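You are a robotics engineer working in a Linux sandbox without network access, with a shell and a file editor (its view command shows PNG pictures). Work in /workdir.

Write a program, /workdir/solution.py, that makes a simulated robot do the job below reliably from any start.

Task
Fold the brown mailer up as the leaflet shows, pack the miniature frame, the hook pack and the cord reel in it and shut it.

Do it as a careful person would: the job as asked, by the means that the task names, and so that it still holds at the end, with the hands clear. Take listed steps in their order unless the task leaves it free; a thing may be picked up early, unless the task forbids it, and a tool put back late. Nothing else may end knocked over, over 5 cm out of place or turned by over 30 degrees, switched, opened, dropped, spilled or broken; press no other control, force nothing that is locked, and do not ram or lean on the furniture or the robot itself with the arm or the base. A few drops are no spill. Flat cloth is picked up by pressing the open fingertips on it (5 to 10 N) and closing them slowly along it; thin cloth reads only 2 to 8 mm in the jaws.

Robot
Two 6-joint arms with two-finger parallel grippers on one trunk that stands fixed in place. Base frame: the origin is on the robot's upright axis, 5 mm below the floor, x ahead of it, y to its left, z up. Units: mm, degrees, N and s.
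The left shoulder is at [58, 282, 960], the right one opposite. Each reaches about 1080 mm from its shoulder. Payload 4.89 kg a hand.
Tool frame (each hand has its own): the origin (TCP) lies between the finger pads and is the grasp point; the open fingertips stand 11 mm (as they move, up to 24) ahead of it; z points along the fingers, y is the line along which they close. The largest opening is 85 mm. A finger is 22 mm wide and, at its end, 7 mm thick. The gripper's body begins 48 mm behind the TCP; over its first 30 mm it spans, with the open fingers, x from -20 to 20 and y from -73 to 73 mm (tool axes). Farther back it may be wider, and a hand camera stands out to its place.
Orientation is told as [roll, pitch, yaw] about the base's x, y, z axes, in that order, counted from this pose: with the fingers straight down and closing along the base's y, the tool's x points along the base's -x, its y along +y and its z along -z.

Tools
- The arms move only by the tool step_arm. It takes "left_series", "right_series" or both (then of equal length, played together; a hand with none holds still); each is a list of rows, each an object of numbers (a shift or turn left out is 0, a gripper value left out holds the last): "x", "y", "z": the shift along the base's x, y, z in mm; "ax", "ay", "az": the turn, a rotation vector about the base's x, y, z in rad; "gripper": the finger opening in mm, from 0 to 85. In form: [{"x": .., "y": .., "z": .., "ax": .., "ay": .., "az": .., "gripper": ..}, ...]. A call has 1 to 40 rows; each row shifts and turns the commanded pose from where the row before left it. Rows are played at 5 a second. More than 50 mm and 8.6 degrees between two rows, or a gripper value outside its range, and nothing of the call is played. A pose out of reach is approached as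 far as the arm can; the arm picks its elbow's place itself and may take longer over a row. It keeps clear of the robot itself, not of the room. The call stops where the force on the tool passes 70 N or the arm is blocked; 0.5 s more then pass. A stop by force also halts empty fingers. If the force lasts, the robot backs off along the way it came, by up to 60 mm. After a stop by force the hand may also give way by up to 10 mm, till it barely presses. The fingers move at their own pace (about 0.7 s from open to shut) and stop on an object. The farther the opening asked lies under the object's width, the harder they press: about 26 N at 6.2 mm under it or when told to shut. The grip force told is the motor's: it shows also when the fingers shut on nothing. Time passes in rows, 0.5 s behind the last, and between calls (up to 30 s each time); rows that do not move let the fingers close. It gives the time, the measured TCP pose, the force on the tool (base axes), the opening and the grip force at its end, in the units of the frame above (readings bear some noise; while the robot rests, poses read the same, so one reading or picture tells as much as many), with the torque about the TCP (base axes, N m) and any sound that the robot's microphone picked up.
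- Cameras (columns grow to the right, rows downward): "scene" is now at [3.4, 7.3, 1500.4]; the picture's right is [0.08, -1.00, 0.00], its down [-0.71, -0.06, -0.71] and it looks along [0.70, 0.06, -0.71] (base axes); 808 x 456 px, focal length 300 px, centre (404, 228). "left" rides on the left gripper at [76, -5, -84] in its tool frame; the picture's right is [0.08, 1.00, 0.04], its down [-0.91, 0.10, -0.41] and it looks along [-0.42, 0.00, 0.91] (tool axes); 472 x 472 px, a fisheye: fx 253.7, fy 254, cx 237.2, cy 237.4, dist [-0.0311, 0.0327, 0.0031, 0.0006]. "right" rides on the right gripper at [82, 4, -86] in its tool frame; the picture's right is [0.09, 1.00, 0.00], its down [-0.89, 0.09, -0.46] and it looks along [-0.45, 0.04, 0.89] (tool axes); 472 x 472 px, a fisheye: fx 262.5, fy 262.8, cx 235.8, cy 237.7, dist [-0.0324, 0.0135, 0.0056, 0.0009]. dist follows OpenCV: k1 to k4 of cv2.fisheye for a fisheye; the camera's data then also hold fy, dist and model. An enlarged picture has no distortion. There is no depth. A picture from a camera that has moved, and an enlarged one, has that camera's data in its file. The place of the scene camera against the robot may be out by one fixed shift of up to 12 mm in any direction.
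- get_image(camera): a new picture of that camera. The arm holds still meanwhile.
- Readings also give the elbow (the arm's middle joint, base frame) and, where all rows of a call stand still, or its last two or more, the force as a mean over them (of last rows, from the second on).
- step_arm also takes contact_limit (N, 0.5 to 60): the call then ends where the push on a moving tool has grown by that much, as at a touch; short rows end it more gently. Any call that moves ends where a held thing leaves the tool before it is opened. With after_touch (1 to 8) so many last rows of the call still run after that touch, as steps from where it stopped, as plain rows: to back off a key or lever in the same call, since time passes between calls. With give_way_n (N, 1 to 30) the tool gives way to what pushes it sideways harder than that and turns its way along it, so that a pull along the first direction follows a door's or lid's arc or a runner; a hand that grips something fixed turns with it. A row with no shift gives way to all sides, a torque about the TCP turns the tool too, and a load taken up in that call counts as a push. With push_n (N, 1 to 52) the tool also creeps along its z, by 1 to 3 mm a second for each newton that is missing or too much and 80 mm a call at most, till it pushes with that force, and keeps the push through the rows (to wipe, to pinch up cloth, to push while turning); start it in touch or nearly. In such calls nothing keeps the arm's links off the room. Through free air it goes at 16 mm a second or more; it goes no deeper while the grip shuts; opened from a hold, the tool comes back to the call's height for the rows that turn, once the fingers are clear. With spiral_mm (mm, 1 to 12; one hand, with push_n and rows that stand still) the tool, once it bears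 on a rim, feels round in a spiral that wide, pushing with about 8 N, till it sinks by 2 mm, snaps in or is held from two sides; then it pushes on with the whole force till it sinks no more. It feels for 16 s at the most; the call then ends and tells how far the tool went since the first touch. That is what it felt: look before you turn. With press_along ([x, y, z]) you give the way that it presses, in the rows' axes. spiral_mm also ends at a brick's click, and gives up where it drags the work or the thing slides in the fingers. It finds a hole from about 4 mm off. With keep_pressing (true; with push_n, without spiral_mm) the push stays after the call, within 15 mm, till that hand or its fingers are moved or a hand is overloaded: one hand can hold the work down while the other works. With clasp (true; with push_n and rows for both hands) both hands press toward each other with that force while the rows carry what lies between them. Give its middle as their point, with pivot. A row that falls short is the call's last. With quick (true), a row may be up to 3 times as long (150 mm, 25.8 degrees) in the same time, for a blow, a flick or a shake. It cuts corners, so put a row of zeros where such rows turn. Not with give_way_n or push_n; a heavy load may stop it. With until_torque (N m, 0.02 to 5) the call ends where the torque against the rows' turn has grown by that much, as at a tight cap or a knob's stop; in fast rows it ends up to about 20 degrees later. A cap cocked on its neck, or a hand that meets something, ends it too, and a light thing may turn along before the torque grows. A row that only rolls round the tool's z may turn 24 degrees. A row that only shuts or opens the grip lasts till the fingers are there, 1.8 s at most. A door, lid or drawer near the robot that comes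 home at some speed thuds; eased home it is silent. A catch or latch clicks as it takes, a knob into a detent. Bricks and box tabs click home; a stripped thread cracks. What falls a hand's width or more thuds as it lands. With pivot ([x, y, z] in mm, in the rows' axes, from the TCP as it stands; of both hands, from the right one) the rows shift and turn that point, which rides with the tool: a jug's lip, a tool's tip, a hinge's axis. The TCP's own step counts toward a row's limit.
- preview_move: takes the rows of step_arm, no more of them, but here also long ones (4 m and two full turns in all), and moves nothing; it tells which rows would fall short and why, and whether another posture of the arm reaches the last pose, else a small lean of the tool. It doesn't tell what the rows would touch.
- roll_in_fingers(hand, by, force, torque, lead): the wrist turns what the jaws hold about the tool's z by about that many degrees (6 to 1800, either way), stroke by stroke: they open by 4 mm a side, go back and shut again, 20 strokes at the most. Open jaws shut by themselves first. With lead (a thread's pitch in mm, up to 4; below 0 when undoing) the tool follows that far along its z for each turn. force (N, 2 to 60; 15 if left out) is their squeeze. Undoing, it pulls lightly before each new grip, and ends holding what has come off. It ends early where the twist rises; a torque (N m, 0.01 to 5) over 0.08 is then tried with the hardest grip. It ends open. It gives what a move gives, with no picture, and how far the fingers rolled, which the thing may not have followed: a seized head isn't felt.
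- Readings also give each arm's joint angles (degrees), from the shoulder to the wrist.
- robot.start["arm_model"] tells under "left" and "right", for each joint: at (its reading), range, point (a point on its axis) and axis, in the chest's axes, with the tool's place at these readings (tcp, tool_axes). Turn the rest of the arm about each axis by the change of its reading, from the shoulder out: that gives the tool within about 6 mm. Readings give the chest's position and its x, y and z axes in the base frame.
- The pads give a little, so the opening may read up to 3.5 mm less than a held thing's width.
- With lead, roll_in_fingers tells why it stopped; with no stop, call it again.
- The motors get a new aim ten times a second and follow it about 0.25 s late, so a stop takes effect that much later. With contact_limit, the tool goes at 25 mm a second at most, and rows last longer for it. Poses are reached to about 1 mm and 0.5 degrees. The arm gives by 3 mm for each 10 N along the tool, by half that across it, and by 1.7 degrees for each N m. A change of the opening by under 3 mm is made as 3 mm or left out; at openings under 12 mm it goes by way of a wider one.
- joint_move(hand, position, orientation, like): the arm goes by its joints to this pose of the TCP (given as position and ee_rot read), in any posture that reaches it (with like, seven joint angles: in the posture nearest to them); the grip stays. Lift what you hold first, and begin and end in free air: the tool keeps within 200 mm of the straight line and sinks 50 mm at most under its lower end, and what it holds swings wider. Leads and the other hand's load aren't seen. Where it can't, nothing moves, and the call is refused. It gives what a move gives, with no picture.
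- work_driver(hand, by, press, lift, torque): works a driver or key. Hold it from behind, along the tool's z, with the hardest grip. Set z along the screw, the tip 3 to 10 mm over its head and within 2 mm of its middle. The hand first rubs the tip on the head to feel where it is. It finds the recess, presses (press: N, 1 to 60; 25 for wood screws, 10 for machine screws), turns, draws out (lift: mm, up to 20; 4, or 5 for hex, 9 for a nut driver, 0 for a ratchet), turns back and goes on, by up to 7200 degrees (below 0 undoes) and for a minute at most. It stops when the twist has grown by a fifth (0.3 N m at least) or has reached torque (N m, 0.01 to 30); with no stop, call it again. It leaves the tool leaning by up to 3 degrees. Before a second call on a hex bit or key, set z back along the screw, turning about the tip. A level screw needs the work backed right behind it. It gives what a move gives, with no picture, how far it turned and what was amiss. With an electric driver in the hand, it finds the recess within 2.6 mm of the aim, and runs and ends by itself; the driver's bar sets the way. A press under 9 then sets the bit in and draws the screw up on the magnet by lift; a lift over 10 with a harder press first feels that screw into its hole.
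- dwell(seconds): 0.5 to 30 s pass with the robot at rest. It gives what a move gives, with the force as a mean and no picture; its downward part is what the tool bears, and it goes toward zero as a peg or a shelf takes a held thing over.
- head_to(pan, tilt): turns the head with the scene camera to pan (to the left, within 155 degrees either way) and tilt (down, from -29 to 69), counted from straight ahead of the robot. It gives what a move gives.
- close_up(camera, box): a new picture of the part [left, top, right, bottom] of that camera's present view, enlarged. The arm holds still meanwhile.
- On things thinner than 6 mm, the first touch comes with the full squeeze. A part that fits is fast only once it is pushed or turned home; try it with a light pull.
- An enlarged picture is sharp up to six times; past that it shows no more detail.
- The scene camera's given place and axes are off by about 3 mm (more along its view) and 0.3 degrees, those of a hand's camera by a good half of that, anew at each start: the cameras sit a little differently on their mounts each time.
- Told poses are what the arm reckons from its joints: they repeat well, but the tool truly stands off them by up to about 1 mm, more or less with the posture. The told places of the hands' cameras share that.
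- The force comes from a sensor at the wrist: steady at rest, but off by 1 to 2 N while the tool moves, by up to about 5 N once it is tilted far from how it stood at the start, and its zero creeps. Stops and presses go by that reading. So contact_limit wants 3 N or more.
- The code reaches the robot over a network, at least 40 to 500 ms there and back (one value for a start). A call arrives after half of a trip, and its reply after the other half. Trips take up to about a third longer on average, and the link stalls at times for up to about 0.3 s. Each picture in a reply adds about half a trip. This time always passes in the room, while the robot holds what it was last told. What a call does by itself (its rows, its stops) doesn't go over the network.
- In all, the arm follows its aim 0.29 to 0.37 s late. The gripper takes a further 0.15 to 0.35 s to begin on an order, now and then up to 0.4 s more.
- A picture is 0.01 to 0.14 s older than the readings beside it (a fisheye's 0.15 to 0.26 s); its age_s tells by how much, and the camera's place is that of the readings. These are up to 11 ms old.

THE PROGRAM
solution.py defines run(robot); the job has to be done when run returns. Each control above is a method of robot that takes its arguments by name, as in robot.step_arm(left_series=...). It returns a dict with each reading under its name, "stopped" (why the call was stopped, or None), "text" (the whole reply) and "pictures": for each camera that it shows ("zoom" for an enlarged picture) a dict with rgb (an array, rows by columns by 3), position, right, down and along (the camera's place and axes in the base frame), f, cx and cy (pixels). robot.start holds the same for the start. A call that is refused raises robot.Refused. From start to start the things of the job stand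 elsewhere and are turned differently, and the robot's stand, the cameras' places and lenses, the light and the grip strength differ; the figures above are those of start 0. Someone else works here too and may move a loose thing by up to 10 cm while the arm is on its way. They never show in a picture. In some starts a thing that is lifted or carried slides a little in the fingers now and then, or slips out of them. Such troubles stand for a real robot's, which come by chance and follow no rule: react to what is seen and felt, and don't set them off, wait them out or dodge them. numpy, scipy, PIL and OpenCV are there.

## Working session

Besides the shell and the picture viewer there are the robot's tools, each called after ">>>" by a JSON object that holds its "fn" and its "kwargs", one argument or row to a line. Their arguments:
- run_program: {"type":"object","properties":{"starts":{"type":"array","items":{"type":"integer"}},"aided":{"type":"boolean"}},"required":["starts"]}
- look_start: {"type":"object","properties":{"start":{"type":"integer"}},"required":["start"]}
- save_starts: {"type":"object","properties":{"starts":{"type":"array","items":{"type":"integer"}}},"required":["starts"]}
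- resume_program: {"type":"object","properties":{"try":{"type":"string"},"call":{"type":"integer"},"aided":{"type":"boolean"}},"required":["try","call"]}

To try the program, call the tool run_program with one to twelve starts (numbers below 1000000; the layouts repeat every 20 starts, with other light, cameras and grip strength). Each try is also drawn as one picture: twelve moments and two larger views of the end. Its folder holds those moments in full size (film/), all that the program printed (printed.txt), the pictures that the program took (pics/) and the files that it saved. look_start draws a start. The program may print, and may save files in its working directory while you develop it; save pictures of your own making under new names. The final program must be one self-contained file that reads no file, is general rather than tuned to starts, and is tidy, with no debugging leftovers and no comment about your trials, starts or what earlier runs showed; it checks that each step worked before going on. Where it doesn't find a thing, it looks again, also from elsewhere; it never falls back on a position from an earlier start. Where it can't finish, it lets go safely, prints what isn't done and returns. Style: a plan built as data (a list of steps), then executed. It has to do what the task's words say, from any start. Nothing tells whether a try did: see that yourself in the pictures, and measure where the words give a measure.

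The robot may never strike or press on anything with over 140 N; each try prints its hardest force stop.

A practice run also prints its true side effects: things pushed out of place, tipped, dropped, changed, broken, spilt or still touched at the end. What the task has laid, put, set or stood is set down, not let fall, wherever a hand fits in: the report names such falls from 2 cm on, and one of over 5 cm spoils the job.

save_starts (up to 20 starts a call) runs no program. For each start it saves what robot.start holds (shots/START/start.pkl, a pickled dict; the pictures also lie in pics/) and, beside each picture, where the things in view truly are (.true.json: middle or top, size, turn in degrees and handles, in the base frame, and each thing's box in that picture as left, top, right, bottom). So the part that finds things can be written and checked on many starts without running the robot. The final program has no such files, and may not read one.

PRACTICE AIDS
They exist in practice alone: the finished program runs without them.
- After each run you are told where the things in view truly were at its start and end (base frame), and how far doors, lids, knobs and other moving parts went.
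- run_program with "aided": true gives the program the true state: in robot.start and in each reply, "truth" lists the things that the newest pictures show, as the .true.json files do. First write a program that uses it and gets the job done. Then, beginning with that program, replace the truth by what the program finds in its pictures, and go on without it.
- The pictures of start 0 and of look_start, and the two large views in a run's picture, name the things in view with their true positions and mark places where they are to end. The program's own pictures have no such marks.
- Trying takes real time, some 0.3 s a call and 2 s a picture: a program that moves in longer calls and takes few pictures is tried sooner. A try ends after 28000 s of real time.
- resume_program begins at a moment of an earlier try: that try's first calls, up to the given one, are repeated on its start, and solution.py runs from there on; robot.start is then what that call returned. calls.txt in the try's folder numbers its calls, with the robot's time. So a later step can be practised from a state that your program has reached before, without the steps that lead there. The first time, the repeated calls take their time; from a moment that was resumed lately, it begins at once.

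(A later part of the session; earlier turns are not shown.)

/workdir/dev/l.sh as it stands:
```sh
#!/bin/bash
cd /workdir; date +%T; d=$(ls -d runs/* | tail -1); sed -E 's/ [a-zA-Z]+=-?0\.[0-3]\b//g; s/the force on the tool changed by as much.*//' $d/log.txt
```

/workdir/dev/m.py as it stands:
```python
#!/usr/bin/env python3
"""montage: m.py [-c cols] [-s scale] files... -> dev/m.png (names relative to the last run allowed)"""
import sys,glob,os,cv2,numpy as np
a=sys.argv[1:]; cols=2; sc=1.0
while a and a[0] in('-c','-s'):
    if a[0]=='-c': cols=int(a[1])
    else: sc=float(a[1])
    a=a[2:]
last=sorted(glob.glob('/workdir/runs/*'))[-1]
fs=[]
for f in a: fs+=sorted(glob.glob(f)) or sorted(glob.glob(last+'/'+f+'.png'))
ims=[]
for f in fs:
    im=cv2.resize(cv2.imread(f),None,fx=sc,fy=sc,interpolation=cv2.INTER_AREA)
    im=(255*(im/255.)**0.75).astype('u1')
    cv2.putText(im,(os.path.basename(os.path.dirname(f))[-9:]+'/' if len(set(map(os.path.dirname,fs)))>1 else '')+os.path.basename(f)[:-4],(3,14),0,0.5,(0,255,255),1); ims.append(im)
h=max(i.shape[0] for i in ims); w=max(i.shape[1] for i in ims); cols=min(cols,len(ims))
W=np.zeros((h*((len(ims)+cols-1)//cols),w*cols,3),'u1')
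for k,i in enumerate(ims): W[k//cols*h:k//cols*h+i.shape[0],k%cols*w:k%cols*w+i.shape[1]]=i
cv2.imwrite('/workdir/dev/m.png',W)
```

>>> {"fn": "resume_program", "kwargs": {
  "try": "011_start2",
  "call": 12,
  "aided": true
}}

```text
start 2: the program ran to its end; ended at 38 s after 12 calls; force stops 0; side effects: mailer is still touched; picture: runs/015_start2/film.png
truly, at the start (base frame, mm): brown mailer middle [530.0, 49.0, 751.0], turned -65.0 degrees; miniature frame middle [613.0, 271.0, 757.0], turned -90.0 degrees; brown mailer inside top [534.0, 51.0, 752.0], turned -65.0 degrees; hook pack middle [934.0, -1.0, 758.0], turned -151.0 degrees; cord reel middle [673.0, -167.0, 758.0], turned 129.0 degrees; light switch rocker middle [902.0, 379.0, 1202.0], turned to 7.0 degrees (shut -7.0, open 7.0); brown mailer right inner wall middle [605.0, -109.0, 751.0], turned to 0.0 degrees (shut 90.0, open 0.0); brown mailer right wall top middle [592.0, -82.0, 751.0], turned to 0.0 degrees (shut 90.0, open 0.0); mailer leaflet middle [852.0, 287.0, 882.0], turned -43.0 degrees; brown mailer right outer wall middle [579.0, -55.0, 751.0], turned to -0.0 degrees (shut 90.0, open 0.0); brown mailer right back ear middle [651.0, -16.0, 751.0], turned to 0.0 degrees (shut 90.0, open 0.0); brown mailer right front ear middle [503.0, -85.0, 751.0], turned to -0.0 degrees (shut 90.0, open 0.0); brown mailer left lid wing middle [639.0, 206.0, 751.0], turned to 0.0 degrees (shut 90.0, open 0.0); brown mailer right lid wing middle [721.0, 32.0, 751.0], turned to 0.0 degrees (shut 90.0, open 0.0); brown mailer left back ear middle [557.0, 183.0, 751.0], turned to 0.0 degrees (shut 90.0, open 0.0); door lever middle [626.0, 685.0, 1030.0], turned to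 -0.0 degrees (shut 0.0, open 40.0)
truly, at the end (base frame, mm): brown mailer middle [534.0, 51.0, 751.0], turned -63.0 degrees; miniature frame middle [611.0, 275.0, 757.0], turned -88.0 degrees; brown mailer inside top [538.0, 52.0, 752.0], turned -63.0 degrees; hook pack middle [934.0, -1.0, 758.0], turned -151.0 degrees; cord reel middle [673.0, -167.0, 758.0], turned 129.0 degrees; brown mailer front wall middle [483.0, 24.0, 777.0], turned to 87.2 degrees (shut 90.0, open 0.0); brown mailer left outer wall middle [482.0, 153.0, 751.0], turned to 0.0 degrees (shut 90.0, open 0.0); brown mailer right front ear middle [528.0, -75.0, 776.0], turned to -12.4 degrees (shut 90.0, open 0.0); brown mailer back wall middle [609.0, 88.0, 751.0], turned to 0.0 degrees (shut 90.0, open 0.0); brown mailer left front ear middle [429.0, 119.0, 776.0], turned to -12.4 degrees (shut 90.0, open 0.0); brown mailer left back ear middle [557.0, 185.0, 751.0], turned to 0.1 degrees (shut 90.0, open 0.0); brown mailer left wall top middle [469.0, 180.0, 751.0], turned to -0.0 degrees (shut 90.0, open 0.0); brown mailer right outer wall middle [587.0, -52.0, 751.0], turned to 0.0 degrees (shut 90.0, open 0.0); brown mailer left inner wall middle [455.0, 206.0, 751.0], turned to -0.0 degrees (shut 90.0, open 0.0); brown mailer right wall top middle [600.0, -78.0, 751.0], turned to -0.0 degrees (shut 90.0, open 0.0); brown mailer right inner wall middle [614.0, -105.0, 751.0], turned to -0.0 degrees (shut 90.0, open 0.0)
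truly, parts that move: light switch rocker turns from -7 (shut) to 7 (open) degrees: 7 at the start, 7 to 7 on the way, 7 at the end; brown mailer right inner wall turns from 90 (shut) to 0 (open) degrees: 0 at the start, 0 to 0 on the way, -0 at the end; brown mailer right wall top turns from 90 (shut) to 0 (open) degrees: 0 at the start, 0 to 0 on the way, -0 at the end; brown mailer right outer wall turns from 90 (shut) to 0 (open) degrees: -0 at the start, -0 to -0 on the way, 0 at the end; brown mailer right back ear turns from 90 (shut) to 0 (open) degrees: 0 at the start, 0 to 0 on the way, 0 at the end; brown mailer right front ear turns from 90 (shut) to 0 (open) degrees: -0 at the start, -27.9 to -0 on the way, -12.4 at the end; brown mailer left lid wing turns from 90 (shut) to 0 (open) degrees: 0 at the start, 0 to 0 on the way, 0 at the end; brown mailer right lid wing turns from 90 (shut) to 0 (open) degrees: 0 at the start, 0 to 0 on the way, 0 at the end
```

```bash
cd /workdir && dev/l.sh; dev/m.py a b
```

```text
03:13:21
[2] once L(-36.5 8.9 4.3|-3.8 2.5 31.0|0.0) R(33.6 2.9 49.4|-1.4 -4.5 0.6|85.2) F=124.3 box [-1.  0.  2.] -63.0 0 
[3] a130 L(-36.4 8.9 4.3|-3.6 2.4 30.7|0.0) R(33.7 5.4 48.1|-2.0 -4.2 0.8|85.2) F=129.5 box [-1.  0.  2.] -63.0 0 
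[4] a135 L(-36.4 8.9 4.3|-3.6 2.5 30.6|0.0) R(33.8 7.7 46.1|-0.6 -5.6 0.5|85.2) F=134.2 box [-1.  0.  2.] -63.0 0 
[5] a140 L(-36.4 8.9 4.3|-3.4 2.8 30.6|0.0) R(34.3 9.3 45.0|-0.2 -8.1 1.3|85.7) F=137.0 eLF=-4.6 eRF=-4.6 box [-1.  0.  2.] -63.0 0 
[6] a145 L(-36.3 8.8 4.4|-3.0 2.9 30.5|0.0) R(34.1 10.9 43.2|-0.4 -9.3 5.1|85.7) F=140.4 eLF=-11.8 eRF=-11.8 box [-1.  0.  2.] -63.0 0 
[7] a150 L(-36.3 8.8 4.4|-3.2 3.0 30.3|0.0) R(34.2 12.2 41.5|-0.3 -9.6 8.0|85.7) F=143.1 eLF=-18.2 eRF=-18.2 box [-1.  0.  2.] -63.0 0 
[8] a155 L(-36.3 8.9 4.4|-0.9 2.0 30.3|0.0) R(34.1 13.4 40.0|-1.1 -10.0 12.2|85.7) F=146.4 eLF=-27.2 eRF=-27.2 box [-1.  0.  2.] -63.0 0 
[10] snap a L(-36.3 8.9 4.4|-0.9 2.0 30.3|0.0) R(34.1 13.4 40.0|-1.1 -10.0 12.2|85.7) F=146.5 eLF=-27.8 eRF=-27.8 box [-1.  0.  2.] -63.0 0 
[11] dwell L(-36.2 8.9 4.4|-1.0 2.1 30.3|0.0) R(34.1 13.7 39.8|-1.0 -9.4 11.8|85.7) F=146.9 eLF=-27.9 eRF=-27.9 box [-1.  0.  2.] -63.0 0 
[12] out L(-36.2 8.9 4.4|-1.1 1.4 30.9|0.0) R(34.3 -37.1 48.3|0.5 0.3 -0.2|85.2) F=87.2 eLF=-12.4 eRF=-12.4 box [-1.  0.  2.] -63.0 0 
[13] snap b L(-36.2 8.9 4.4|-1.1 1.4 30.9|0.0) R(34.3 -37.1 48.3|0.5 0.3 -0.2|85.2) F=87.2 eLF=-12.4 eRF=-12.4 box [-1.  0.  2.] -63.0 0 
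```

```bash
cd /workdir
python3 -c "
import pickle,numpy as np
s=pickle.load(open('shots/2/start.pkl','rb')); 
for h in ('left','right'):
    m=s['arm_model'][h]
    for k,v in m.items():
        if k=='joints':
            for j in v: print(j)
        else: print(k,v)
print({k:v for k,v in s['arm_model'].items() if k not in ('left','right')})
print(s['text'][-700:]); print(list(s.keys()))
"; cat runs/011_start2/log.txt | cut -c1-200 | head -20
```

```text
at [-3.91, 13.62, 0.0, 86.38, 100.0, 90.01, -3.93]
range [[-170.0, 170.0], [-95.0, 112.0], [0.0, 0.0], [2.0, 164.0], [-66.0, 273.0], [-170.0, 170.0], [-175.0, 175.0]]
point [[60.0, 420.0, 0.0], [69.4, 282.3, 0.0], [69.4, 282.3, 0.0], [160.3, 419.8, 413.1], [545.5, 446.2, 345.0], [554.1, 319.5, 345.0], [653.9, 326.3, 245.1]]
axis [[0.0, 0.0, -1.0], [-0.0682, 0.9977, 0.0], [0.0, 0.0, 0.0], [-0.0682, 0.9977, 0.0], [0.0682, -0.9977, 0.0], [0.9977, 0.0682, 0.0002], [-0.0002, -0.0001, 1.0]]
slides [False, False, False, False, False, False, False]
tcp [653.9, 326.3, 103.0]
tool_axes [[-1.0, 0.0003, -0.0002], [0.0003, 1.0, 0.0001], [0.0002, 0.0001, -1.0]]
at [11.2, 18.75, 0.0, 84.1, 102.82, 90.02, 11.17]
range [[-170.0, 170.0], [-95.0, 112.0], [0.0, 0.0], [2.0, 164.0], [-66.0, 273.0], [-170.0, 170.0], [-175.0, 175.0]]
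point [[60.0, -420.0, 0.0], [33.2, -284.6, 0.0], [33.2, -284.6, 0.0], [192.7, -386.6, 402.4], [567.5, -312.3, 315.3], [542.9, -187.7, 315.3], [640.9, -168.4, 215.2]]
axis [[0.0, 0.0, 1.0], [-0.1943, 0.9809, 0.0], [0.0, 0.0, 0.0], [-0.1943, 0.9809, 0.0], [0.1943, -0.9809, 0.0], [-0.9809, -0.1943, 0.0006], [-0.0005, -0.0005, -1.0]]
slides [False, False, False, False, False, False, False]
tcp [640.8, -168.4, 73.2]
tool_axes [[-1.0, -0.0006, 0.0005], [-0.0006, 1.0, -0.0005], [-0.0005, -0.0005, -1.0]]
{}
time_s: 0.0
left_position: [654.1, 326.1, 1062.9]
left_ee_rot: [0.0, 0.0, 0.0]
left_contact_force: [0.0, 0.0, 0.0]
left_torque: [0.0, 0.0, 0.0]
left_width: 85.2
left_finger_force: 0.1
left_joint angles: [-3.9, 13.6, 0.0, 86.4, 100.0, 90.0, -3.9]
left_elbow: [160.0, 420.1, 1373.0]
right_position: [640.7, -168.6, 1033.3]
right_ee_rot: [0.0, 0.0, 0.0]
right_contact_force: [0.0, 0.0, 0.0]
right_torque: [0.0, 0.0, 0.0]
right_width: 85.2
right_finger_force: 0.1
right_joint angles: [11.2, 18.7, 0.0, 84.1, 102.8, 90.0, 11.2]
right_elbow: [193.0, -386.9, 1362.0]
chest position: [0.1, 0.0, 960.0]
chest axes: [[1.0, -0.0002, 0.0], [0.0002, 1.0, 0.0], [0.0, 0.0, 1.0]]
head pan, tilt: [6.1, 48.5]
['stopped', 'text', 'time_s', 'left_position', 'left_ee_rot', 'left_contact_force', 'left_torque', 'left_width', 'left_finger_force', 'left_joint angles', 'left_elbow', 'right_position', 'right_ee_rot', 'right_contact_force', 'right_torque', 'right_width', 'right_finger_force', 'right_joint angles', 'right_elbow', 'chest position', 'chest axes', 'head pan, tilt', 'pictures', 'arm_model']
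[2] over L(-34.6 9.1 100.1|1.1 -0.5 1.4|0.0) R(33.9 -74.6 101.2|-0.0 0.2 -0.2|85.2) F=0.0 B=-0.0 eLF=-0.0 eRF=-0.0 eLB=0.0 oL=-0.0 oR=-0.0 tL=0.0 tR=0.0 iL=0.0 iR=0.0 box [0. 0. 2.] -65.0 0 
[3] down L(-35.4 9.6 9.8|1.1 -0.7 1.2|0.0) R(34.3 -73.5 6.8|-0.3 0.0 0.4|85.2) F=0.0 B=-0.0 eLF=-0.0 eRF=-0.0 eLB=0.0 oL=-0.0 oR=-0.0 tL=0.0 tR=0.0 iL=0.0 iR=0.0 box [0. 0. 2.] -65.0 0 
[4] hold L(-35.5 9.4 4.6|-0.7 -3.8 27.1|0.0) R(34.3 -74.1 6.8|-0.2 -0.7 0.6|85.2) F=0.0 B=0.0 eLF=0.0 eRF=0.0 eLB=0.0 oL=0.0 oR=0.0 tL=-0.0 tR=-0.0 iL=-0.0 iR=-0.0 box [0. 0. 2.] -65.0 0 
[5] touchR L(-35.5 9.5 4.6|-0.3 -4.2 29.9|0.0) R(33.8 -74.4 1.8|0.5 -0.4 0.5|85.2) F=0.0 B=0.0 eLF=0.0 eRF=0.0 eLB=0.0 oL=0.0 oR=0.0 tL=-0.0 tR=-0.0 iL=-0.0 iR=-0.0 box [0. 0. 2.] -65.0 0 ['stopped in
[6] pre L(-35.5 9.5 4.6|-0.5 -3.9 29.3|0.0) R(34.9 -66.8 1.6|-0.1 -8.1 1.3|85.2) F=0.0 B=0.0 eLF=0.0 eRF=0.0 eLB=0.0 oL=0.0 oR=0.0 tL=-0.0 tR=-0.0 iL=-0.0 iR=-0.0 box [0. 0. 2.] -65.0 0 
[7] arc4 L(-35.7 9.9 4.6|-0.8 -3.1 29.4|0.0) R(34.9 -65.9 2.8|-0.4 -6.2 -0.9|85.2) F=2.5 B=0.0 eLF=0.0 eRF=0.0 eLB=0.0 oL=0.1 oR=0.0 tL=-0.0 tR=-0.0 iL=-0.0 iR=-0.0 box [0. 1. 2.] -65.0 0 
[8] arc8 L(-35.9 10.2 4.5|-0.9 -2.6 28.8|0.0) R(33.2 -64.3 6.6|-0.1 -6.4 -0.4|85.2) F=5.7 B=0.0 eLF=0.0 eRF=0.0 eLB=0.0 oL=0.1 oR=0.0 tL=-0.0 tR=-0.0 iL=-0.0 iR=-0.0 box [0. 1. 2.] -64.0 0 
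[9] arc12 L(-36.0 10.6 4.5|-1.8 -1.6 28.6|0.0) R(31.2 -63.4 12.3|2.4 -8.2 -0.6|85.7) F=6.9 B=0.0 eLF=0.0 eRF=0.0 eLB=0.1 oL=0.1 oR=0.0 tL=-0.0 tR=-0.0 iL=-0.0 iR=-0.0 box [-0.  2.  2.] -64.0 0 
[10] arc20 L(-35.7 10.9 4.7|-1.6 -0.4 28.5|0.0) R(31.5 -62.5 21.7|4.3 -9.1 -2.9|85.7) F=13.1 B=0.0 eLF=0.0 eRF=0.0 eLB=0.1 oL=0.1 oR=0.0 tL=-0.0 tR=-0.0 iL=-0.0 iR=-0.0 box [0. 3. 2.] -64.0 0 
[11] arc30 L(-35.8 11.4 4.7|-1.8 0.9 28.3|0.0) R(31.7 -60.0 32.6|5.9 -9.4 -2.4|85.7) F=21.7 B=0.0 eLF=0.0 eRF=0.0 eLB=0.1 oL=0.1 oR=0.0 tL=-0.0 tR=-0.0 iL=-0.0 iR=-0.0 box [1. 4. 2.] -63.0 0 
[12] arc45 L(-36.1 12.0 4.4|-4.0 2.6 30.4|0.0) R(32.0 -52.6 44.6|5.3 -12.3 3.1|85.7) F=36.9 B=0.0 eLF=0.0 eRF=0.0 eLB=0.1 oL=0.1 oR=0.0 tL=-0.0 tR=-0.0 iL=-0.0 iR=-0.0 box [-0.  4.  2.] -63.0 0 
[13] arc60 L(-36.1 12.0 4.4|-4.1 2.6 30.6|0.0) R(31.0 -41.7 52.4|0.8 -8.7 2.5|85.7) F=52.9 B=0.0 eLF=0.0 eRF=0.0 eLB=0.1 oL=0.1 oR=0.0 tL=-0.0 tR=-0.0 iL=-0.0 iR=-0.0 box [-0.  4.  2.] -63.0 0 
[14] back L(-36.1 12.0 4.4|-4.0 2.0 30.8|0.0) R(30.2 -71.3 38.7|0.7 0.8 0.2|85.2) F=24.1 B=0.0 eLF=0.0 eRF=0.0 eLB=0.1 oL=0.1 oR=0.0 tL=-0.0 tR=-0.0 iL=-0.0 wL=0.0 box [-0.  4.  2.] -63.0 0 
[15] push90 L(-36.0 11.9 4.4|-3.7 2.0 30.9|0.0) R(30.5 -19.8 61.9|0.8 0.2 -0.9|85.2) F=24.1 B=0.0 eLF=0.0 eRF=0.0 eLB=0.1 eRB=0.0 oL=0.1 oR=0.0 tL=-0.0 tR=-0.0 iL=-0.0 box [-0.  4.  2.] -63.0 0 
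[16] back L(-36.0 11.9 4.4|-3.7 2.2 30.8|0.0) R(30.9 -51.7 58.7|0.8 -0.0 -0.6|85.2) F=24.1 B=0.0 eLF=0.0 eRF=0.0 eLB=0.1 oL=0.1 oR=0.0 tL=-0.0 tR=-0.0 iL=-0.0 wL=0.0 box [-0.  4.  2.] -63.0 0 
[17] push105 L(-36.0 11.9 4.4|-3.5 1.9 30.8|0.0) R(30.6 -9.0 60.9|1.4 -0.5 -0.2|85.2) F=24.1 B=0.0 eLF=0.0 eRF=0.0 eLB=0.1 eRB=0.0 oL=0.1 oR=0.0 tL=-0.0 tR=-0.0 iL=-0.0 box [-0.  4.  2.] -63.0 0 
[18] back L(-36.0 11.9 4.4|-3.7 2.0 30.8|0.0) R(30.0 -51.6 58.2|0.4 0.5 -0.3|85.2) F=24.1 B=0.0 eLF=0.0 eRF=0.0 eLB=0.1 oL=0.1 oR=0.0 tL=-0.0 tR=-0.0 iL=-0.0 wL=0.0 box [-0.  4.  2.] -63.0 0 
[19] push120 L(-35.9 11.8 4.5|-3.4 1.7 30.8|0.0) R(30.3 0.9 56.3|1.6 -0.1 -0.8|85.2) F=24.1 B=0.0 eLF=0.0 eRF=0.0 eLB=0.1 eRB=0.0 oL=0.1 oR=0.0 tL=-0.0 tR=-0.0 iL=-0.0 box [-0.  4.  2.] -63.0 0 
[20] back L(-35.9 11.8 4.4|-3.5 1.7 30.6|0.0) R(30.3 -51.9 58.5|0.9 -0.4 -0.6|85.2) F=24.1 B=0.0 eLF=0.0 eRF=0.0 eLB=0.1 oL=0.1 oR=0.0 tL=-0.0 tR=-0.0 iL=-0.0 wL=0.0 box [-0.  4.  2.] -63.0 0 
[21] dwell L(-35.9 11.8 4.5|-3.5 1.8 30.9|0.0) R(30.4 -51.8 58.5|0.8 -0.4 -0.8|85.2) F=24.0 B=0.0 eLF=0.0 eRF=0.0 eLB=0.1 oL=0.1 oR=0.0 tL=-0.0 tR=-0.0 iL=-0.0 wL=0.0 box [-0.  4.  2.] -63.0 0 
```

```bash
cd /workdir && cat > dev/orthos.py <<'E'
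import json,glob,pickle,numpy as np,cv2,sys
tiles=[]
for s in map(int,sys.argv[1:]):
    T={}
    for f in glob.glob(f'shots/{s}/pics/*.true.json'):
        for t in json.load(open(f))['things']: T[t['name']]=t
    p=pickle.load(open(f'shots/{s}/start.pkl','rb'))['pictures']['scene']; c=np.array(T['brown mailer']['centre']); a=np.radians(T['brown mailer']['yaw'])
    V,U=np.meshgrid(np.arange(560,-240,-2.5),np.arange(-420,530,2.5),indexing='ij')
    P=c+np.stack([U*np.cos(a)-V*np.sin(a),U*np.sin(a)+V*np.cos(a),0*U],-1)-p['position']; z=P@p['along']
    o=cv2.remap(p['rgb'][:,:,::-1].copy(),(p['f']*(P@p['right'])/z+p['cx']).astype('f4'),(p['f']*(P@p['down'])/z+p['cy']).astype('f4'),cv2.INTER_LINEAR)
    o=cv2.convertScaleAbs(o,alpha=1.3); cv2.putText(o,f"{s} y{T['brown mailer']['yaw']:.0f} {c[:2].astype(int)}",(3,16),0,0.5,(0,255,255),1)
    for u in range(-400,501,100):
        for v in range(-200,501,100): cv2.circle(o,(int((u+420)/2.5),int((560-v)/2.5)),1+(u==0 and v==0),(0,0,255),-1)
    tiles.append(o)
cv2.imwrite('dev/m.png',np.vstack([np.hstack(tiles[i:i+5]) for i in range(0,len(tiles),5)]))
E
python3 dev/orthos.py $(seq 0 19)
```

```text
(no output)
```

View /workdir/dev/m.png

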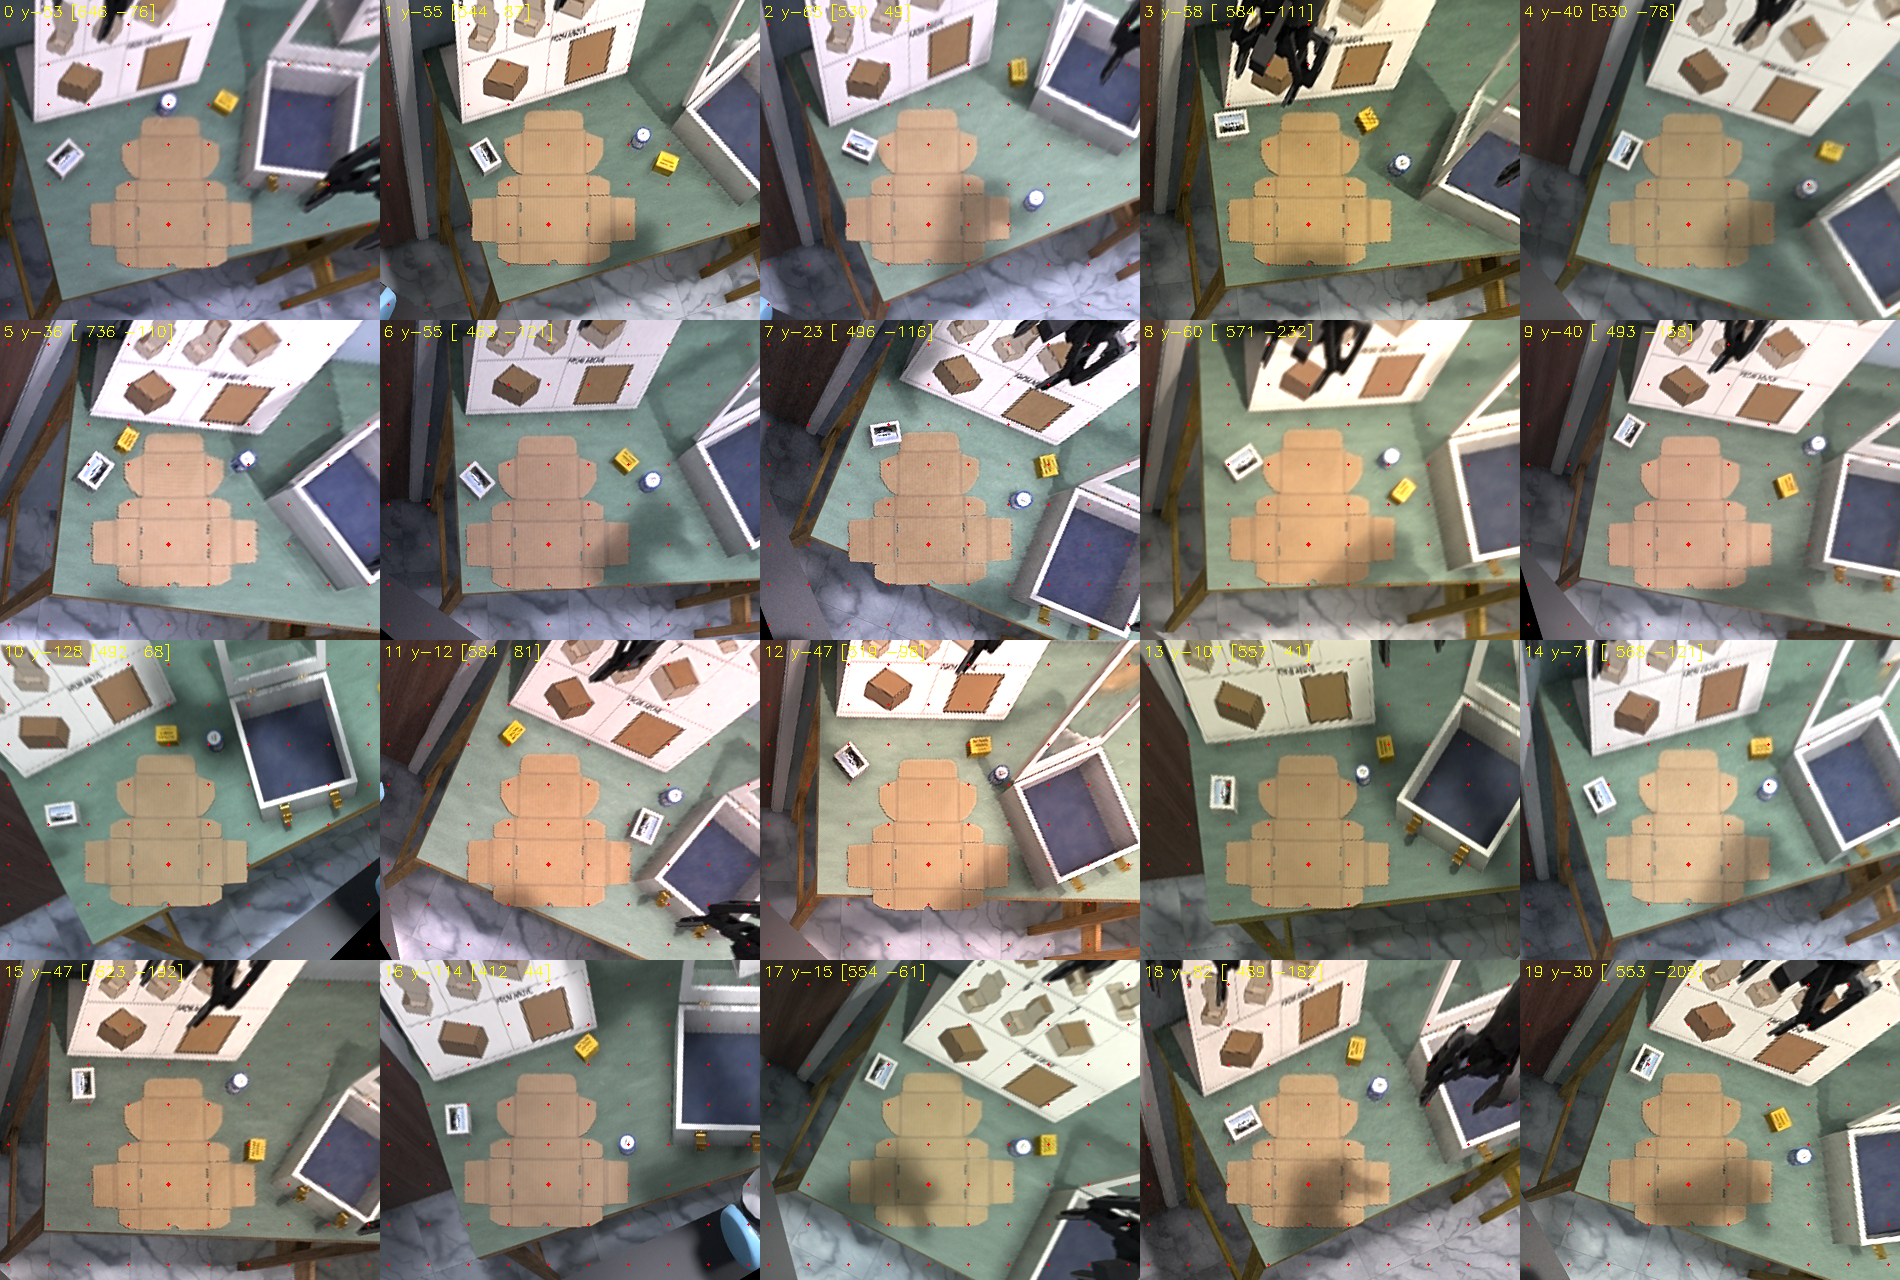

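```bash
cd /workdir && mkdir -p src && cat > src/a_geometry.py <<'E'
from collections import namedtuple

import cv2
import numpy as np
from scipy.spatial.transform import Rotation

HANDS = ("left", "right")
DOWN = np.diag([-1.0, 1.0, -1.0])
OPEN = 85.0

# A hand's pose: the point midway between the fingertips, the tool's axes and the opening.
Pose = namedtuple("Pose", "tip axes grip")


def vec(*values):
    return np.array(values, float)


def sin(degrees):
    return np.sin(np.radians(degrees))


def cos(degrees):
    return np.cos(np.radians(degrees))


def spin(axis, degrees):
    """The rotation about an axis, given as "x", "y", "z" or a unit vector."""
    if isinstance(axis, str):
        axis = np.eye(3)["xyz".index(axis)]
    return cv2.Rodrigues(np.radians(degrees) * np.asarray(axis, float))[0]


def tool_axes(camera, lean=0.0, toward=0.0):
    """Fingers down with the camera at one bearing, then the hand leant toward another."""
    return spin((-sin(toward), cos(toward), 0), lean) @ spin("z", camera - 180) @ DOWN


def finger_reach(grip):
    """How far the fingertips stand ahead of the TCP at an opening."""
    return np.sqrt(57.5 ** 2 - (grip / 2 - 5.5) ** 2) - 33.0


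def tcp_of(pose):
    return pose.tip - pose.axes[:, 2] * finger_reach(pose.grip)


class Frame:
    """Axes at a place in the base frame; they may be mirrored, which mirrors a motion."""

    def __init__(self, origin, axes):
        self.origin, self.axes = np.asarray(origin, float), axes

    def point(self, local):
        return self.origin + np.asarray(local, float) @ self.axes.T

    def local(self, point):
        return (np.asarray(point, float) - self.origin) @ self.axes

    def pose(self, tip, axes, grip=0.0):
        handed = np.diag([1.0, np.sign(np.linalg.det(self.axes)), 1.0])
        return Pose(self.point(tip), self.axes @ axes @ handed, float(grip))

    def moved(self, shift=(0, 0, 0), turn=0.0):
        return Frame(self.point(shift), self.axes @ spin("z", turn))

    def side(self, sign):
        return Frame(self.origin, self.axes @ np.diag([sign, 1.0, 1.0]))
E
cat > src/b_rig.py <<'E'


class Trouble(Exception):
    """A step cannot go on as planned."""


class Rig:
    """Moves the hands along lists of poses and keeps the newest readings."""

    def __init__(self, robot):
        self.robot = robot
        self.state = dict(robot.start)
        self.aim = {hand: self.pose(hand) for hand in HANDS}

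    def call(self, control, **arguments):
        reply = getattr(self.robot, control)(**arguments)
        self.state.update(reply)
        return reply

    def width(self, hand):
        return float(np.clip(self.state[hand + "_width"], 0, OPEN))

    def force(self, hand):
        return vec(*self.state[hand + "_contact_force"])

    def pose(self, hand, grip=None):
        """The measured pose, with the tip reckoned for the measured or a given opening."""
        grip = self.width(hand) if grip is None else grip
        axes = Rotation.from_euler("xyz", self.state[hand + "_ee_rot"], degrees=True).as_matrix() @ DOWN
        return Pose(self.state[hand + "_position"] + axes[:, 2] * finger_reach(grip), axes, grip)

    def rows(self, paths, step, turn):
        """The rows that lead the hands through their poses together."""
        series = {hand: [] for hand in paths}
        at = {hand: self.aim[hand] for hand in paths}
        for index in range(max(len(path) for path in paths.values())):
            goals = {hand: path[min(index, len(path) - 1)] for hand, path in paths.items()}
            changes = {hand: np.r_[tcp_of(goal) - tcp_of(at[hand]),
                                   Rotation.from_matrix(goal.axes @ at[hand].axes.T).as_rotvec()]
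                       for hand, goal in goals.items()}
            count = 1 + int(max(max(np.linalg.norm(change[:3]) / step, np.degrees(np.linalg.norm(change[3:])) / turn)
                                for change in changes.values()))
            for hand, change in changes.items():
                row = dict(zip(("x", "y", "z", "ax", "ay", "az"), (change / count).tolist()))
                grip = {"gripper": goals[hand].grip} if goals[hand].grip != at[hand].grip else {}
                series[hand] += [{**row, **grip}] + [row] * (count - 1)
            at = goals
        return series

    def move(self, paths, step=45.0, turn=8.0, settle=0, **options):
        """Plays {hand: pose or poses}; returns why it was stopped, or None."""
        paths = {hand: [path] if isinstance(path, Pose) else path for hand, path in paths.items()}
        series = {hand: rows + [{"x": 0.0}] * settle for hand, rows in self.rows(paths, step, turn).items()}
        stopped = None
        for first in range(0, max(len(rows) for rows in series.values()), 40):
            part = {hand + "_series": rows[first:first + 40] for hand, rows in series.items()}
            stopped = self.call("step_arm", **part, **options)["stopped"]
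            if stopped:
                break
        for hand, path in paths.items():
            self.aim[hand] = path[-1]
        for hand in HANDS if stopped else paths if "push_n" in options else ():
            self.aim[hand] = self.pose(hand, self.aim[hand].grip)
        return stopped
E
cat > dev/xlib.py <<'E'

LOG=open('log.txt','w')
def log(*a):
    print(*a,file=LOG); LOG.flush()
SHORT={'front wall':'F','back wall':'B','lid':'lid','tuck flap':'tuck','left front ear':'eLF','right front ear':'eRF','left back ear':'eLB','right back ear':'eRB','left outer wall':'oL','right outer wall':'oR','left wall top':'tL','right wall top':'tR','left inner wall':'iL','right inner wall':'iR','left lid wing':'wL','right lid wing':'wR'}
class X(Rig):
    def __init__(s,robot,frame=None):
        if 'left_position' not in robot.start: robot.start.update(robot.dwell(seconds=0.5))
        Rig.__init__(s,robot); s.tag=''; s.shown={}
        for h in HANDS:
            if s.aim[h].grip<1.5: s.aim[h]=s.pose(h,0.)
        s.truth={t['name']:t for t in robot.start.get('truth') or []}
        if frame is None: s.true_frame()
        else: s.F=Frame(frame[:3],spin('z',frame[3]))
    def true_frame(s):
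        m=s.truth['brown mailer']; o=np.array(m['centre'],float); o[2]=m['foot_top_z'][0]; s.F=Frame(o,spin('z',m['yaw'])); return s.F
    def call(s,control,**a):
        r=Rig.call(s,control,**a)
        t={t['name']:t for t in r.get('truth') or []}; s.truth.update(t)
        ang=''
        for k,v in SHORT.items():
            q=t.get('brown mailer '+k)
            if q and abs(q['now']-s.shown.get(v,0))>0.7: s.shown[v]=q['now']; ang+=f" {v}={q['now']:.0f}"
        m=t.get('brown mailer'); f=lambda v:' '.join(f'{a:.1f}' for a in v)
        ms=f" box({' '.join('%.0f'%a for a in s.F.local(m['centre']))} y{m['yaw']:.0f} t{m['tilt']})" if m else ''
        if ms==s.shown.get('m'): ms=''
        elif ms: s.shown['m']=ms
        extra=[l[:80] for l in r['text'].split('\n') if not l.startswith(('left_','right_','time_s','chest','head pan','left joints','right joints','taken')) and 'times; it' not in l]
        hs=''.join(f" {h[0].upper()}({f(s.F.local(s.pose(h).tip))}|{' '.join('%.0f'%a for a in s.force(h)@s.F.axes)}|{s.width(h):.0f})" for h in HANDS if h+'_series' in a)
        log(f"[{s.robot._n-1}] {s.tag if control=='step_arm' else control}{hs}{ang}{ms} {extra or ''}")
        return r
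    def go(s,tag='',**kw):
        s.tag=tag; return s.move({h:kw.pop(h) for h in HANDS if h in kw},**kw)
    def press(s,h,n=30): s.tag='press'; s.move({h:s.aim[h]},settle=7,push_n=n,keep_pressing=True,press_along=[0,0,-1])
    def wait(s,t): s.call('dwell',seconds=t)
    def snap(s,name,c=(0,40,30),half=200):
        cam=s.robot.start.get('pictures',{}).get('scene') or getattr(s,'cam',None)
        if cam is None: cam=s.cam=s.robot.get_image(camera='scene')['pictures']['scene']
        P=s.F.point(c)-cam['position']; z=P@cam['along']
        x=cam['f']*(P@cam['right'])/z+cam['cx']; y=cam['f']*(P@cam['down'])/z+cam['cy']; d=cam['f']*half/z
        r=s.call('close_up',camera='scene',box=[int(x-d),int(y-d*.7),int(x+d),int(y+d*.7)])
        cv2.imwrite(name+'.png',r['pictures']['zoom']['rgb'][:,:,::-1])
    def hand_pic(s,h,name):
        r=s.call('get_image',camera=h); cv2.imwrite(name+'.png',r['pictures'][h]['rgb'][:,:,::-1])
def up(p,dz): return p._replace(tip=p.tip+[0,0,dz])
def back(p,d): return p._replace(tip=p.tip-d*p.axes[:,2])
def arc(angle,r,x=0):
    "point on the outer face of a flap that lies toward -y of a hinge along x"
    return vec(x,-r*cos(angle)-1.5*sin(angle),1.5+r*sin(angle)-1.5*cos(angle))
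def scoop_pose(S,cam,p,roll,lean,yaw):
    T=spin('x',lean)@spin('y',roll)@spin('z',yaw)
    return S.pose(p-T@vec(-11,-42.5,0),T@tool_axes(cam),85)
def scoop(x,h,S,cam,L,pre,keep):
    p=scoop_pose(S,cam,vec(0,-L-7,5),0,2.5,-5)
    x.go('over',**{h:[up(p,100),p]})
    x.go('touch',**{h:up(p,-7)},contact_limit=4,step=1.5)
    z=S.local(x.pose(h).tip)[2]-1.9
    x.go('pre',**{h:scoop_pose(S,cam,vec(0,-L+pre,z),0,2.5,-5)},step=4)
    for lift,d,roll,lean,yaw in [(3.4,pre,6,3,-5),(6.7,pre,16,6,-3),(10,pre,25,10,0),(16,(pre+keep)/2,25,15,0),(25,keep,25,20,0)]:
        x.go(f'h{lift}',**{h:scoop_pose(S,cam,arc(np.degrees(np.arcsin(lift/L)),L-d)+[0,0,z],roll,lean,yaw)},turn=5)
E
cat > dev/e1.py <<'E'
def run(robot):
    x=X(robot); F=x.F
    H=tool_axes(0,47,270)
    hp=F.pose((0,-42,12),H)
    x.go('over',right=[up(hp,100),hp],left=F.pose((-150,150,250),tool_axes(180),85))
    x.press('right',15)
    x.go('drag',right=x.aim['right']._replace(tip=x.aim['right'].tip+F.axes@[0,-25,0]),step=5,push_n=15,press_along=[0,0,-1])
    x.press('right'); F=x.true_frame()
    S=F.moved((0,56.4,0),180); L=211.6
    scoop(x,'left',S,0,L,3,1.5)
    for a,d in [(20,1.5),(35,2),(50,6),(65,12),(90,12),(110,12),(120,12),(128,12)]:
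        x.go(f'a{a}',left=scoop_pose(S,0,arc(a,L-d),25,20,0),step=20)
    x.wait(4); x.snap('a',(0,40,80),260)
    x.go('back',left=[scoop_pose(S,0,arc(a,L-12),25,20,0) for a in (110,95,80,65)],step=25)
    x.snap('b',(0,40,80),260)
E
cat > dev/b.sh <<'E'
#!/bin/bash
cd /workdir; cat src/a_geometry.py src/b_rig.py dev/xlib.py dev/e1.py > solution.py
E
cat > dev/l.sh <<'E'
#!/bin/bash
cd /workdir; d=$(ls -d runs/* | tail -1); sed -E 's/the force on the tool changed by as much.*//' $d/log.txt
E
chmod +x dev/b.sh; dev/b.sh
```

```text
(no output)
```

>>> {"fn": "run_program", "kwargs": {
  "starts": [2],
  "aided": true
}}

```text
start 2: the program ran to its end; ended at 43 s after 24 calls; force stops 0; side effects: mailer is still touched; mailer front is still touched; picture: runs/016_start2/film.png
truly, at the start (base frame, mm): brown mailer middle [530.0, 49.0, 751.0], turned -65.0 degrees; miniature frame middle [613.0, 271.0, 757.0], turned -90.0 degrees; brown mailer inside top [534.0, 51.0, 752.0], turned -65.0 degrees; hook pack middle [934.0, -1.0, 758.0], turned -151.0 degrees; cord reel middle [673.0, -167.0, 758.0], turned 129.0 degrees; light switch rocker middle [902.0, 379.0, 1202.0], turned to 7.0 degrees (shut -7.0, open 7.0); brown mailer right inner wall middle [605.0, -109.0, 751.0], turned to 0.0 degrees (shut 90.0, open 0.0); brown mailer right wall top middle [592.0, -82.0, 751.0], turned to 0.0 degrees (shut 90.0, open 0.0); mailer leaflet middle [852.0, 287.0, 882.0], turned -43.0 degrees; brown mailer right outer wall middle [579.0, -55.0, 751.0], turned to -0.0 degrees (shut 90.0, open 0.0); brown mailer right back ear middle [651.0, -16.0, 751.0], turned to 0.0 degrees (shut 90.0, open 0.0); brown mailer right front ear middle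 [503.0, -85.0, 751.0], turned to -0.0 degrees (shut 90.0, open 0.0); brown mailer left lid wing middle [639.0, 206.0, 751.0], turned to 0.0 degrees (shut 90.0, open 0.0); brown mailer right lid wing middle [721.0, 32.0, 751.0], turned to 0.0 degrees (shut 90.0, open 0.0); brown mailer left back ear middle [557.0, 183.0, 751.0], turned to 0.0 degrees (shut 90.0, open 0.0); door lever middle [626.0, 685.0, 1030.0], turned to -0.0 degrees (shut 0.0, open 40.0)
truly, at the end (base frame, mm): brown mailer middle [511.0, 39.0, 751.0], turned -65.0 degrees; miniature frame middle [613.0, 271.0, 757.0], turned -90.0 degrees; brown mailer inside top [515.0, 41.0, 753.0], turned -65.0 degrees; hook pack middle [934.0, -1.0, 758.0], turned -151.0 degrees; cord reel middle [673.0, -167.0, 758.0], turned 129.0 degrees; brown mailer front wall middle [436.0, 4.0, 751.0], turned to 0.4 degrees (shut 90.0, open 0.0); brown mailer left front ear middle [391.0, 104.0, 751.0], turned to 0.0 degrees (shut 90.0, open 0.0); brown mailer right front ear middle [484.0, -95.0, 751.0], turned to 0.0 degrees (shut 90.0, open 0.0); brown mailer left outer wall middle [462.0, 143.0, 751.0], turned to 0.2 degrees (shut 90.0, open 0.0); brown mailer right outer wall middle [560.0, -65.0, 751.0], turned to 0.2 degrees (shut 90.0, open 0.0); brown mailer back wall middle [586.0, 75.0, 751.0], turned to -1.4 degrees (shut 90.0, open 0.0); brown mailer left wall top middle [449.0, 170.0, 752.0], turned to -0.0 degrees (shut 90.0, open 0.0); brown mailer right wall top middle [573.0, -92.0, 752.0], turned to -0.0 degrees (shut 90.0, open 0.0); brown mailer left back ear middle [538.0, 173.0, 751.0], turned to -0.0 degrees (shut 90.0, open 0.0); brown mailer right back ear middle [632.0, -25.0, 751.0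], turned to -0.0 degrees (shut 90.0, open 0.0); brown mailer left inner wall middle [437.0, 197.0, 752.0], turned to -0.0 degrees (shut 90.0, open 0.0)
truly, parts that move: light switch rocker turns from -7 (shut) to 7 (open) degrees: 7 at the start, 7 to 7 on the way, 7 at the end; brown mailer right inner wall turns from 90 (shut) to 0 (open) degrees: 0 at the start, 0 to 0 on the way, 0 at the end; brown mailer right wall top turns from 90 (shut) to 0 (open) degrees: 0 at the start, 0 to 0 on the way, -0 at the end; brown mailer right outer wall turns from 90 (shut) to 0 (open) degrees: -0 at the start, -0 to 0.2 on the way, 0.2 at the end; brown mailer right back ear turns from 90 (shut) to 0 (open) degrees: 0 at the start, 0 to 0 on the way, -0 at the end; brown mailer right front ear turns from 90 (shut) to 0 (open) degrees: -0 at the start, -0 to -0 on the way, 0 at the end; brown mailer left lid wing turns from 90 (shut) to 0 (open) degrees: 0 at the start, 0 to 0 on the way, 0 at the end; brown mailer right lid wing turns from 90 (shut) to 0 (open) degrees: 0 at the start, 0 to 0 on the way, 0 at the end
```

```bash
cd /workdir && dev/l.sh; dev/m.py a b
```

```text
[1] over L(-149.7 150.0 250.0|0 1 0|85) R(-0.1 -42.0 12.6|1 2 -0|0) box(0 0 2 y-65 t0) 
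[2] press R(-0.0 -41.7 6.0|2 0 14|0) 
[3] drag R(0.6 -64.7 5.8|0 10 13|0) box(1 -20 2 y-65 t0) 
[4] press R(0.6 -64.8 5.9|1 8 31|0) 
[5] over L(-14.5 233.7 7.2|1 -0 1|85) box(0 0 2 y-65 t0) 
[6] touch L(-14.5 233.8 2.2|1 -0 3|85) 
[7] pre L(-14.0 223.8 3.4|0 2 -0|85) 
[8] h3.4 L(-14.3 224.1 4.5|1 -0 0|85) 
[9] h6.7 L(-12.5 223.2 8.2|1 -0 0|85) 
[10] h10 L(-9.4 223.6 13.9|-1 2 0|85) 
[11] h16 L(-9.7 224.2 23.8|2 3 -0|85) B=1 lid=1 
[12] h25 L(-9.4 225.0 35.5|1 3 -1|85) B=2 lid=2 
[13] a20 L(-9.9 214.8 82.8|2 5 1|85) B=8 lid=10 tuck=4 box(1 -0 2 y-65 t0) 
[14] a35 L(-9.3 188.3 131.4|0 4 1|85) B=12 lid=25 tuck=6 box(0 -1 2 y-65 t1) 
[15] a50 L(-9.9 148.1 168.0|1 0 -0|85) B=-1 lid=10 tuck=1 box(0 -1 2 y-65 t0) 
[16] a65 L(-9.8 100.8 191.7|1 -0 0|85) 
[17] a90 L(-10.1 16.0 211.3|1 -0 0|85) 
[18] a110 L(-10.1 -52.2 200.0|1 0 -0|85) 
[19] a120 L(-9.7 -83.2 185.9|1 0 0|85) 
[20] a128 L(-9.6 -106.7 169.9|1 0 -0|85) 
[21] dwell 
[22] close_up 
[23] back L(-10.1 100.3 192.5|1 -1 0|85) 
[24] close_up 
```

View /workdir/dev/m.png

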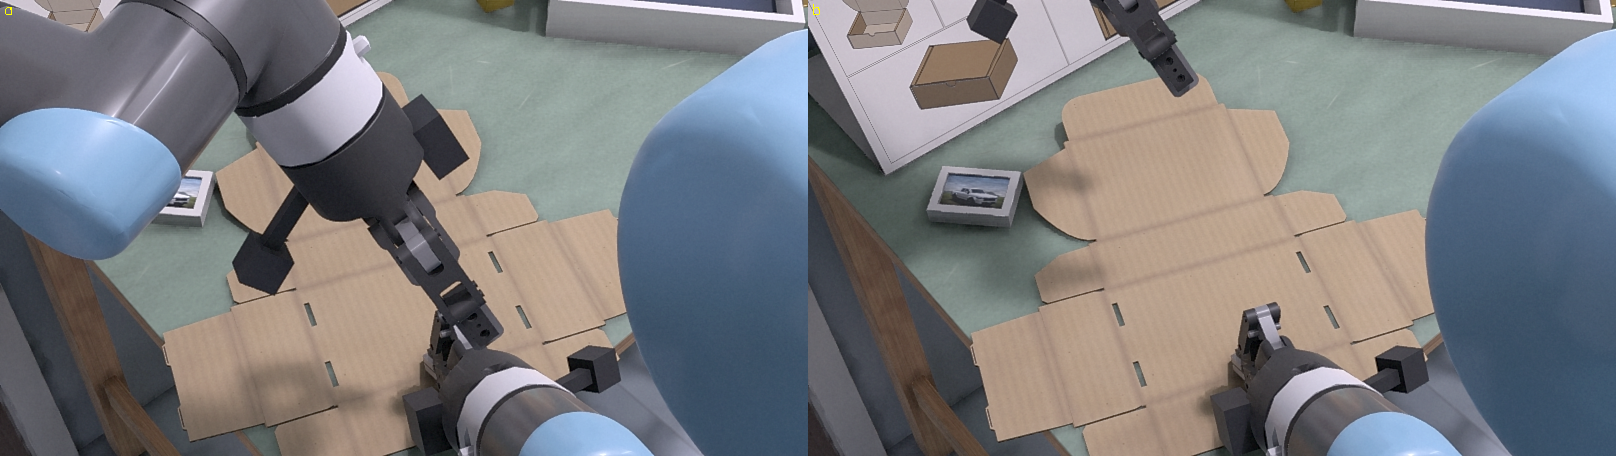

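```bash
cd /workdir && cat > dev/e1.py <<'E'
def run(robot):
    x=X(robot,[512,40,749,-65]); F=x.F
    S=F.moved((0,56.4,0),180); L=211.6
    for a,d,u in [(13,1.5,0),(19,4,20),(24,9,40),(30,14,10),(38,19,-20),(50,22,-35),(70,22,0),(90,20,0),(110,20,0),(120,20,0),(126,20,0)]:
        x.go(f'a{a}',left=scoop_pose(S,0,arc(a,L-d,u),25,30,0),step=8 if a<60 else 20)
    x.wait(4); x.snap('a',(0,40,80),260)
    x.go('back',left=[scoop_pose(S,0,arc(a,L-20),25,30,0) for a in (110,95,80,65)],step=25)
    x.snap('b',(0,40,80),260)
E
dev/b.sh
```

```text
(no output)
```

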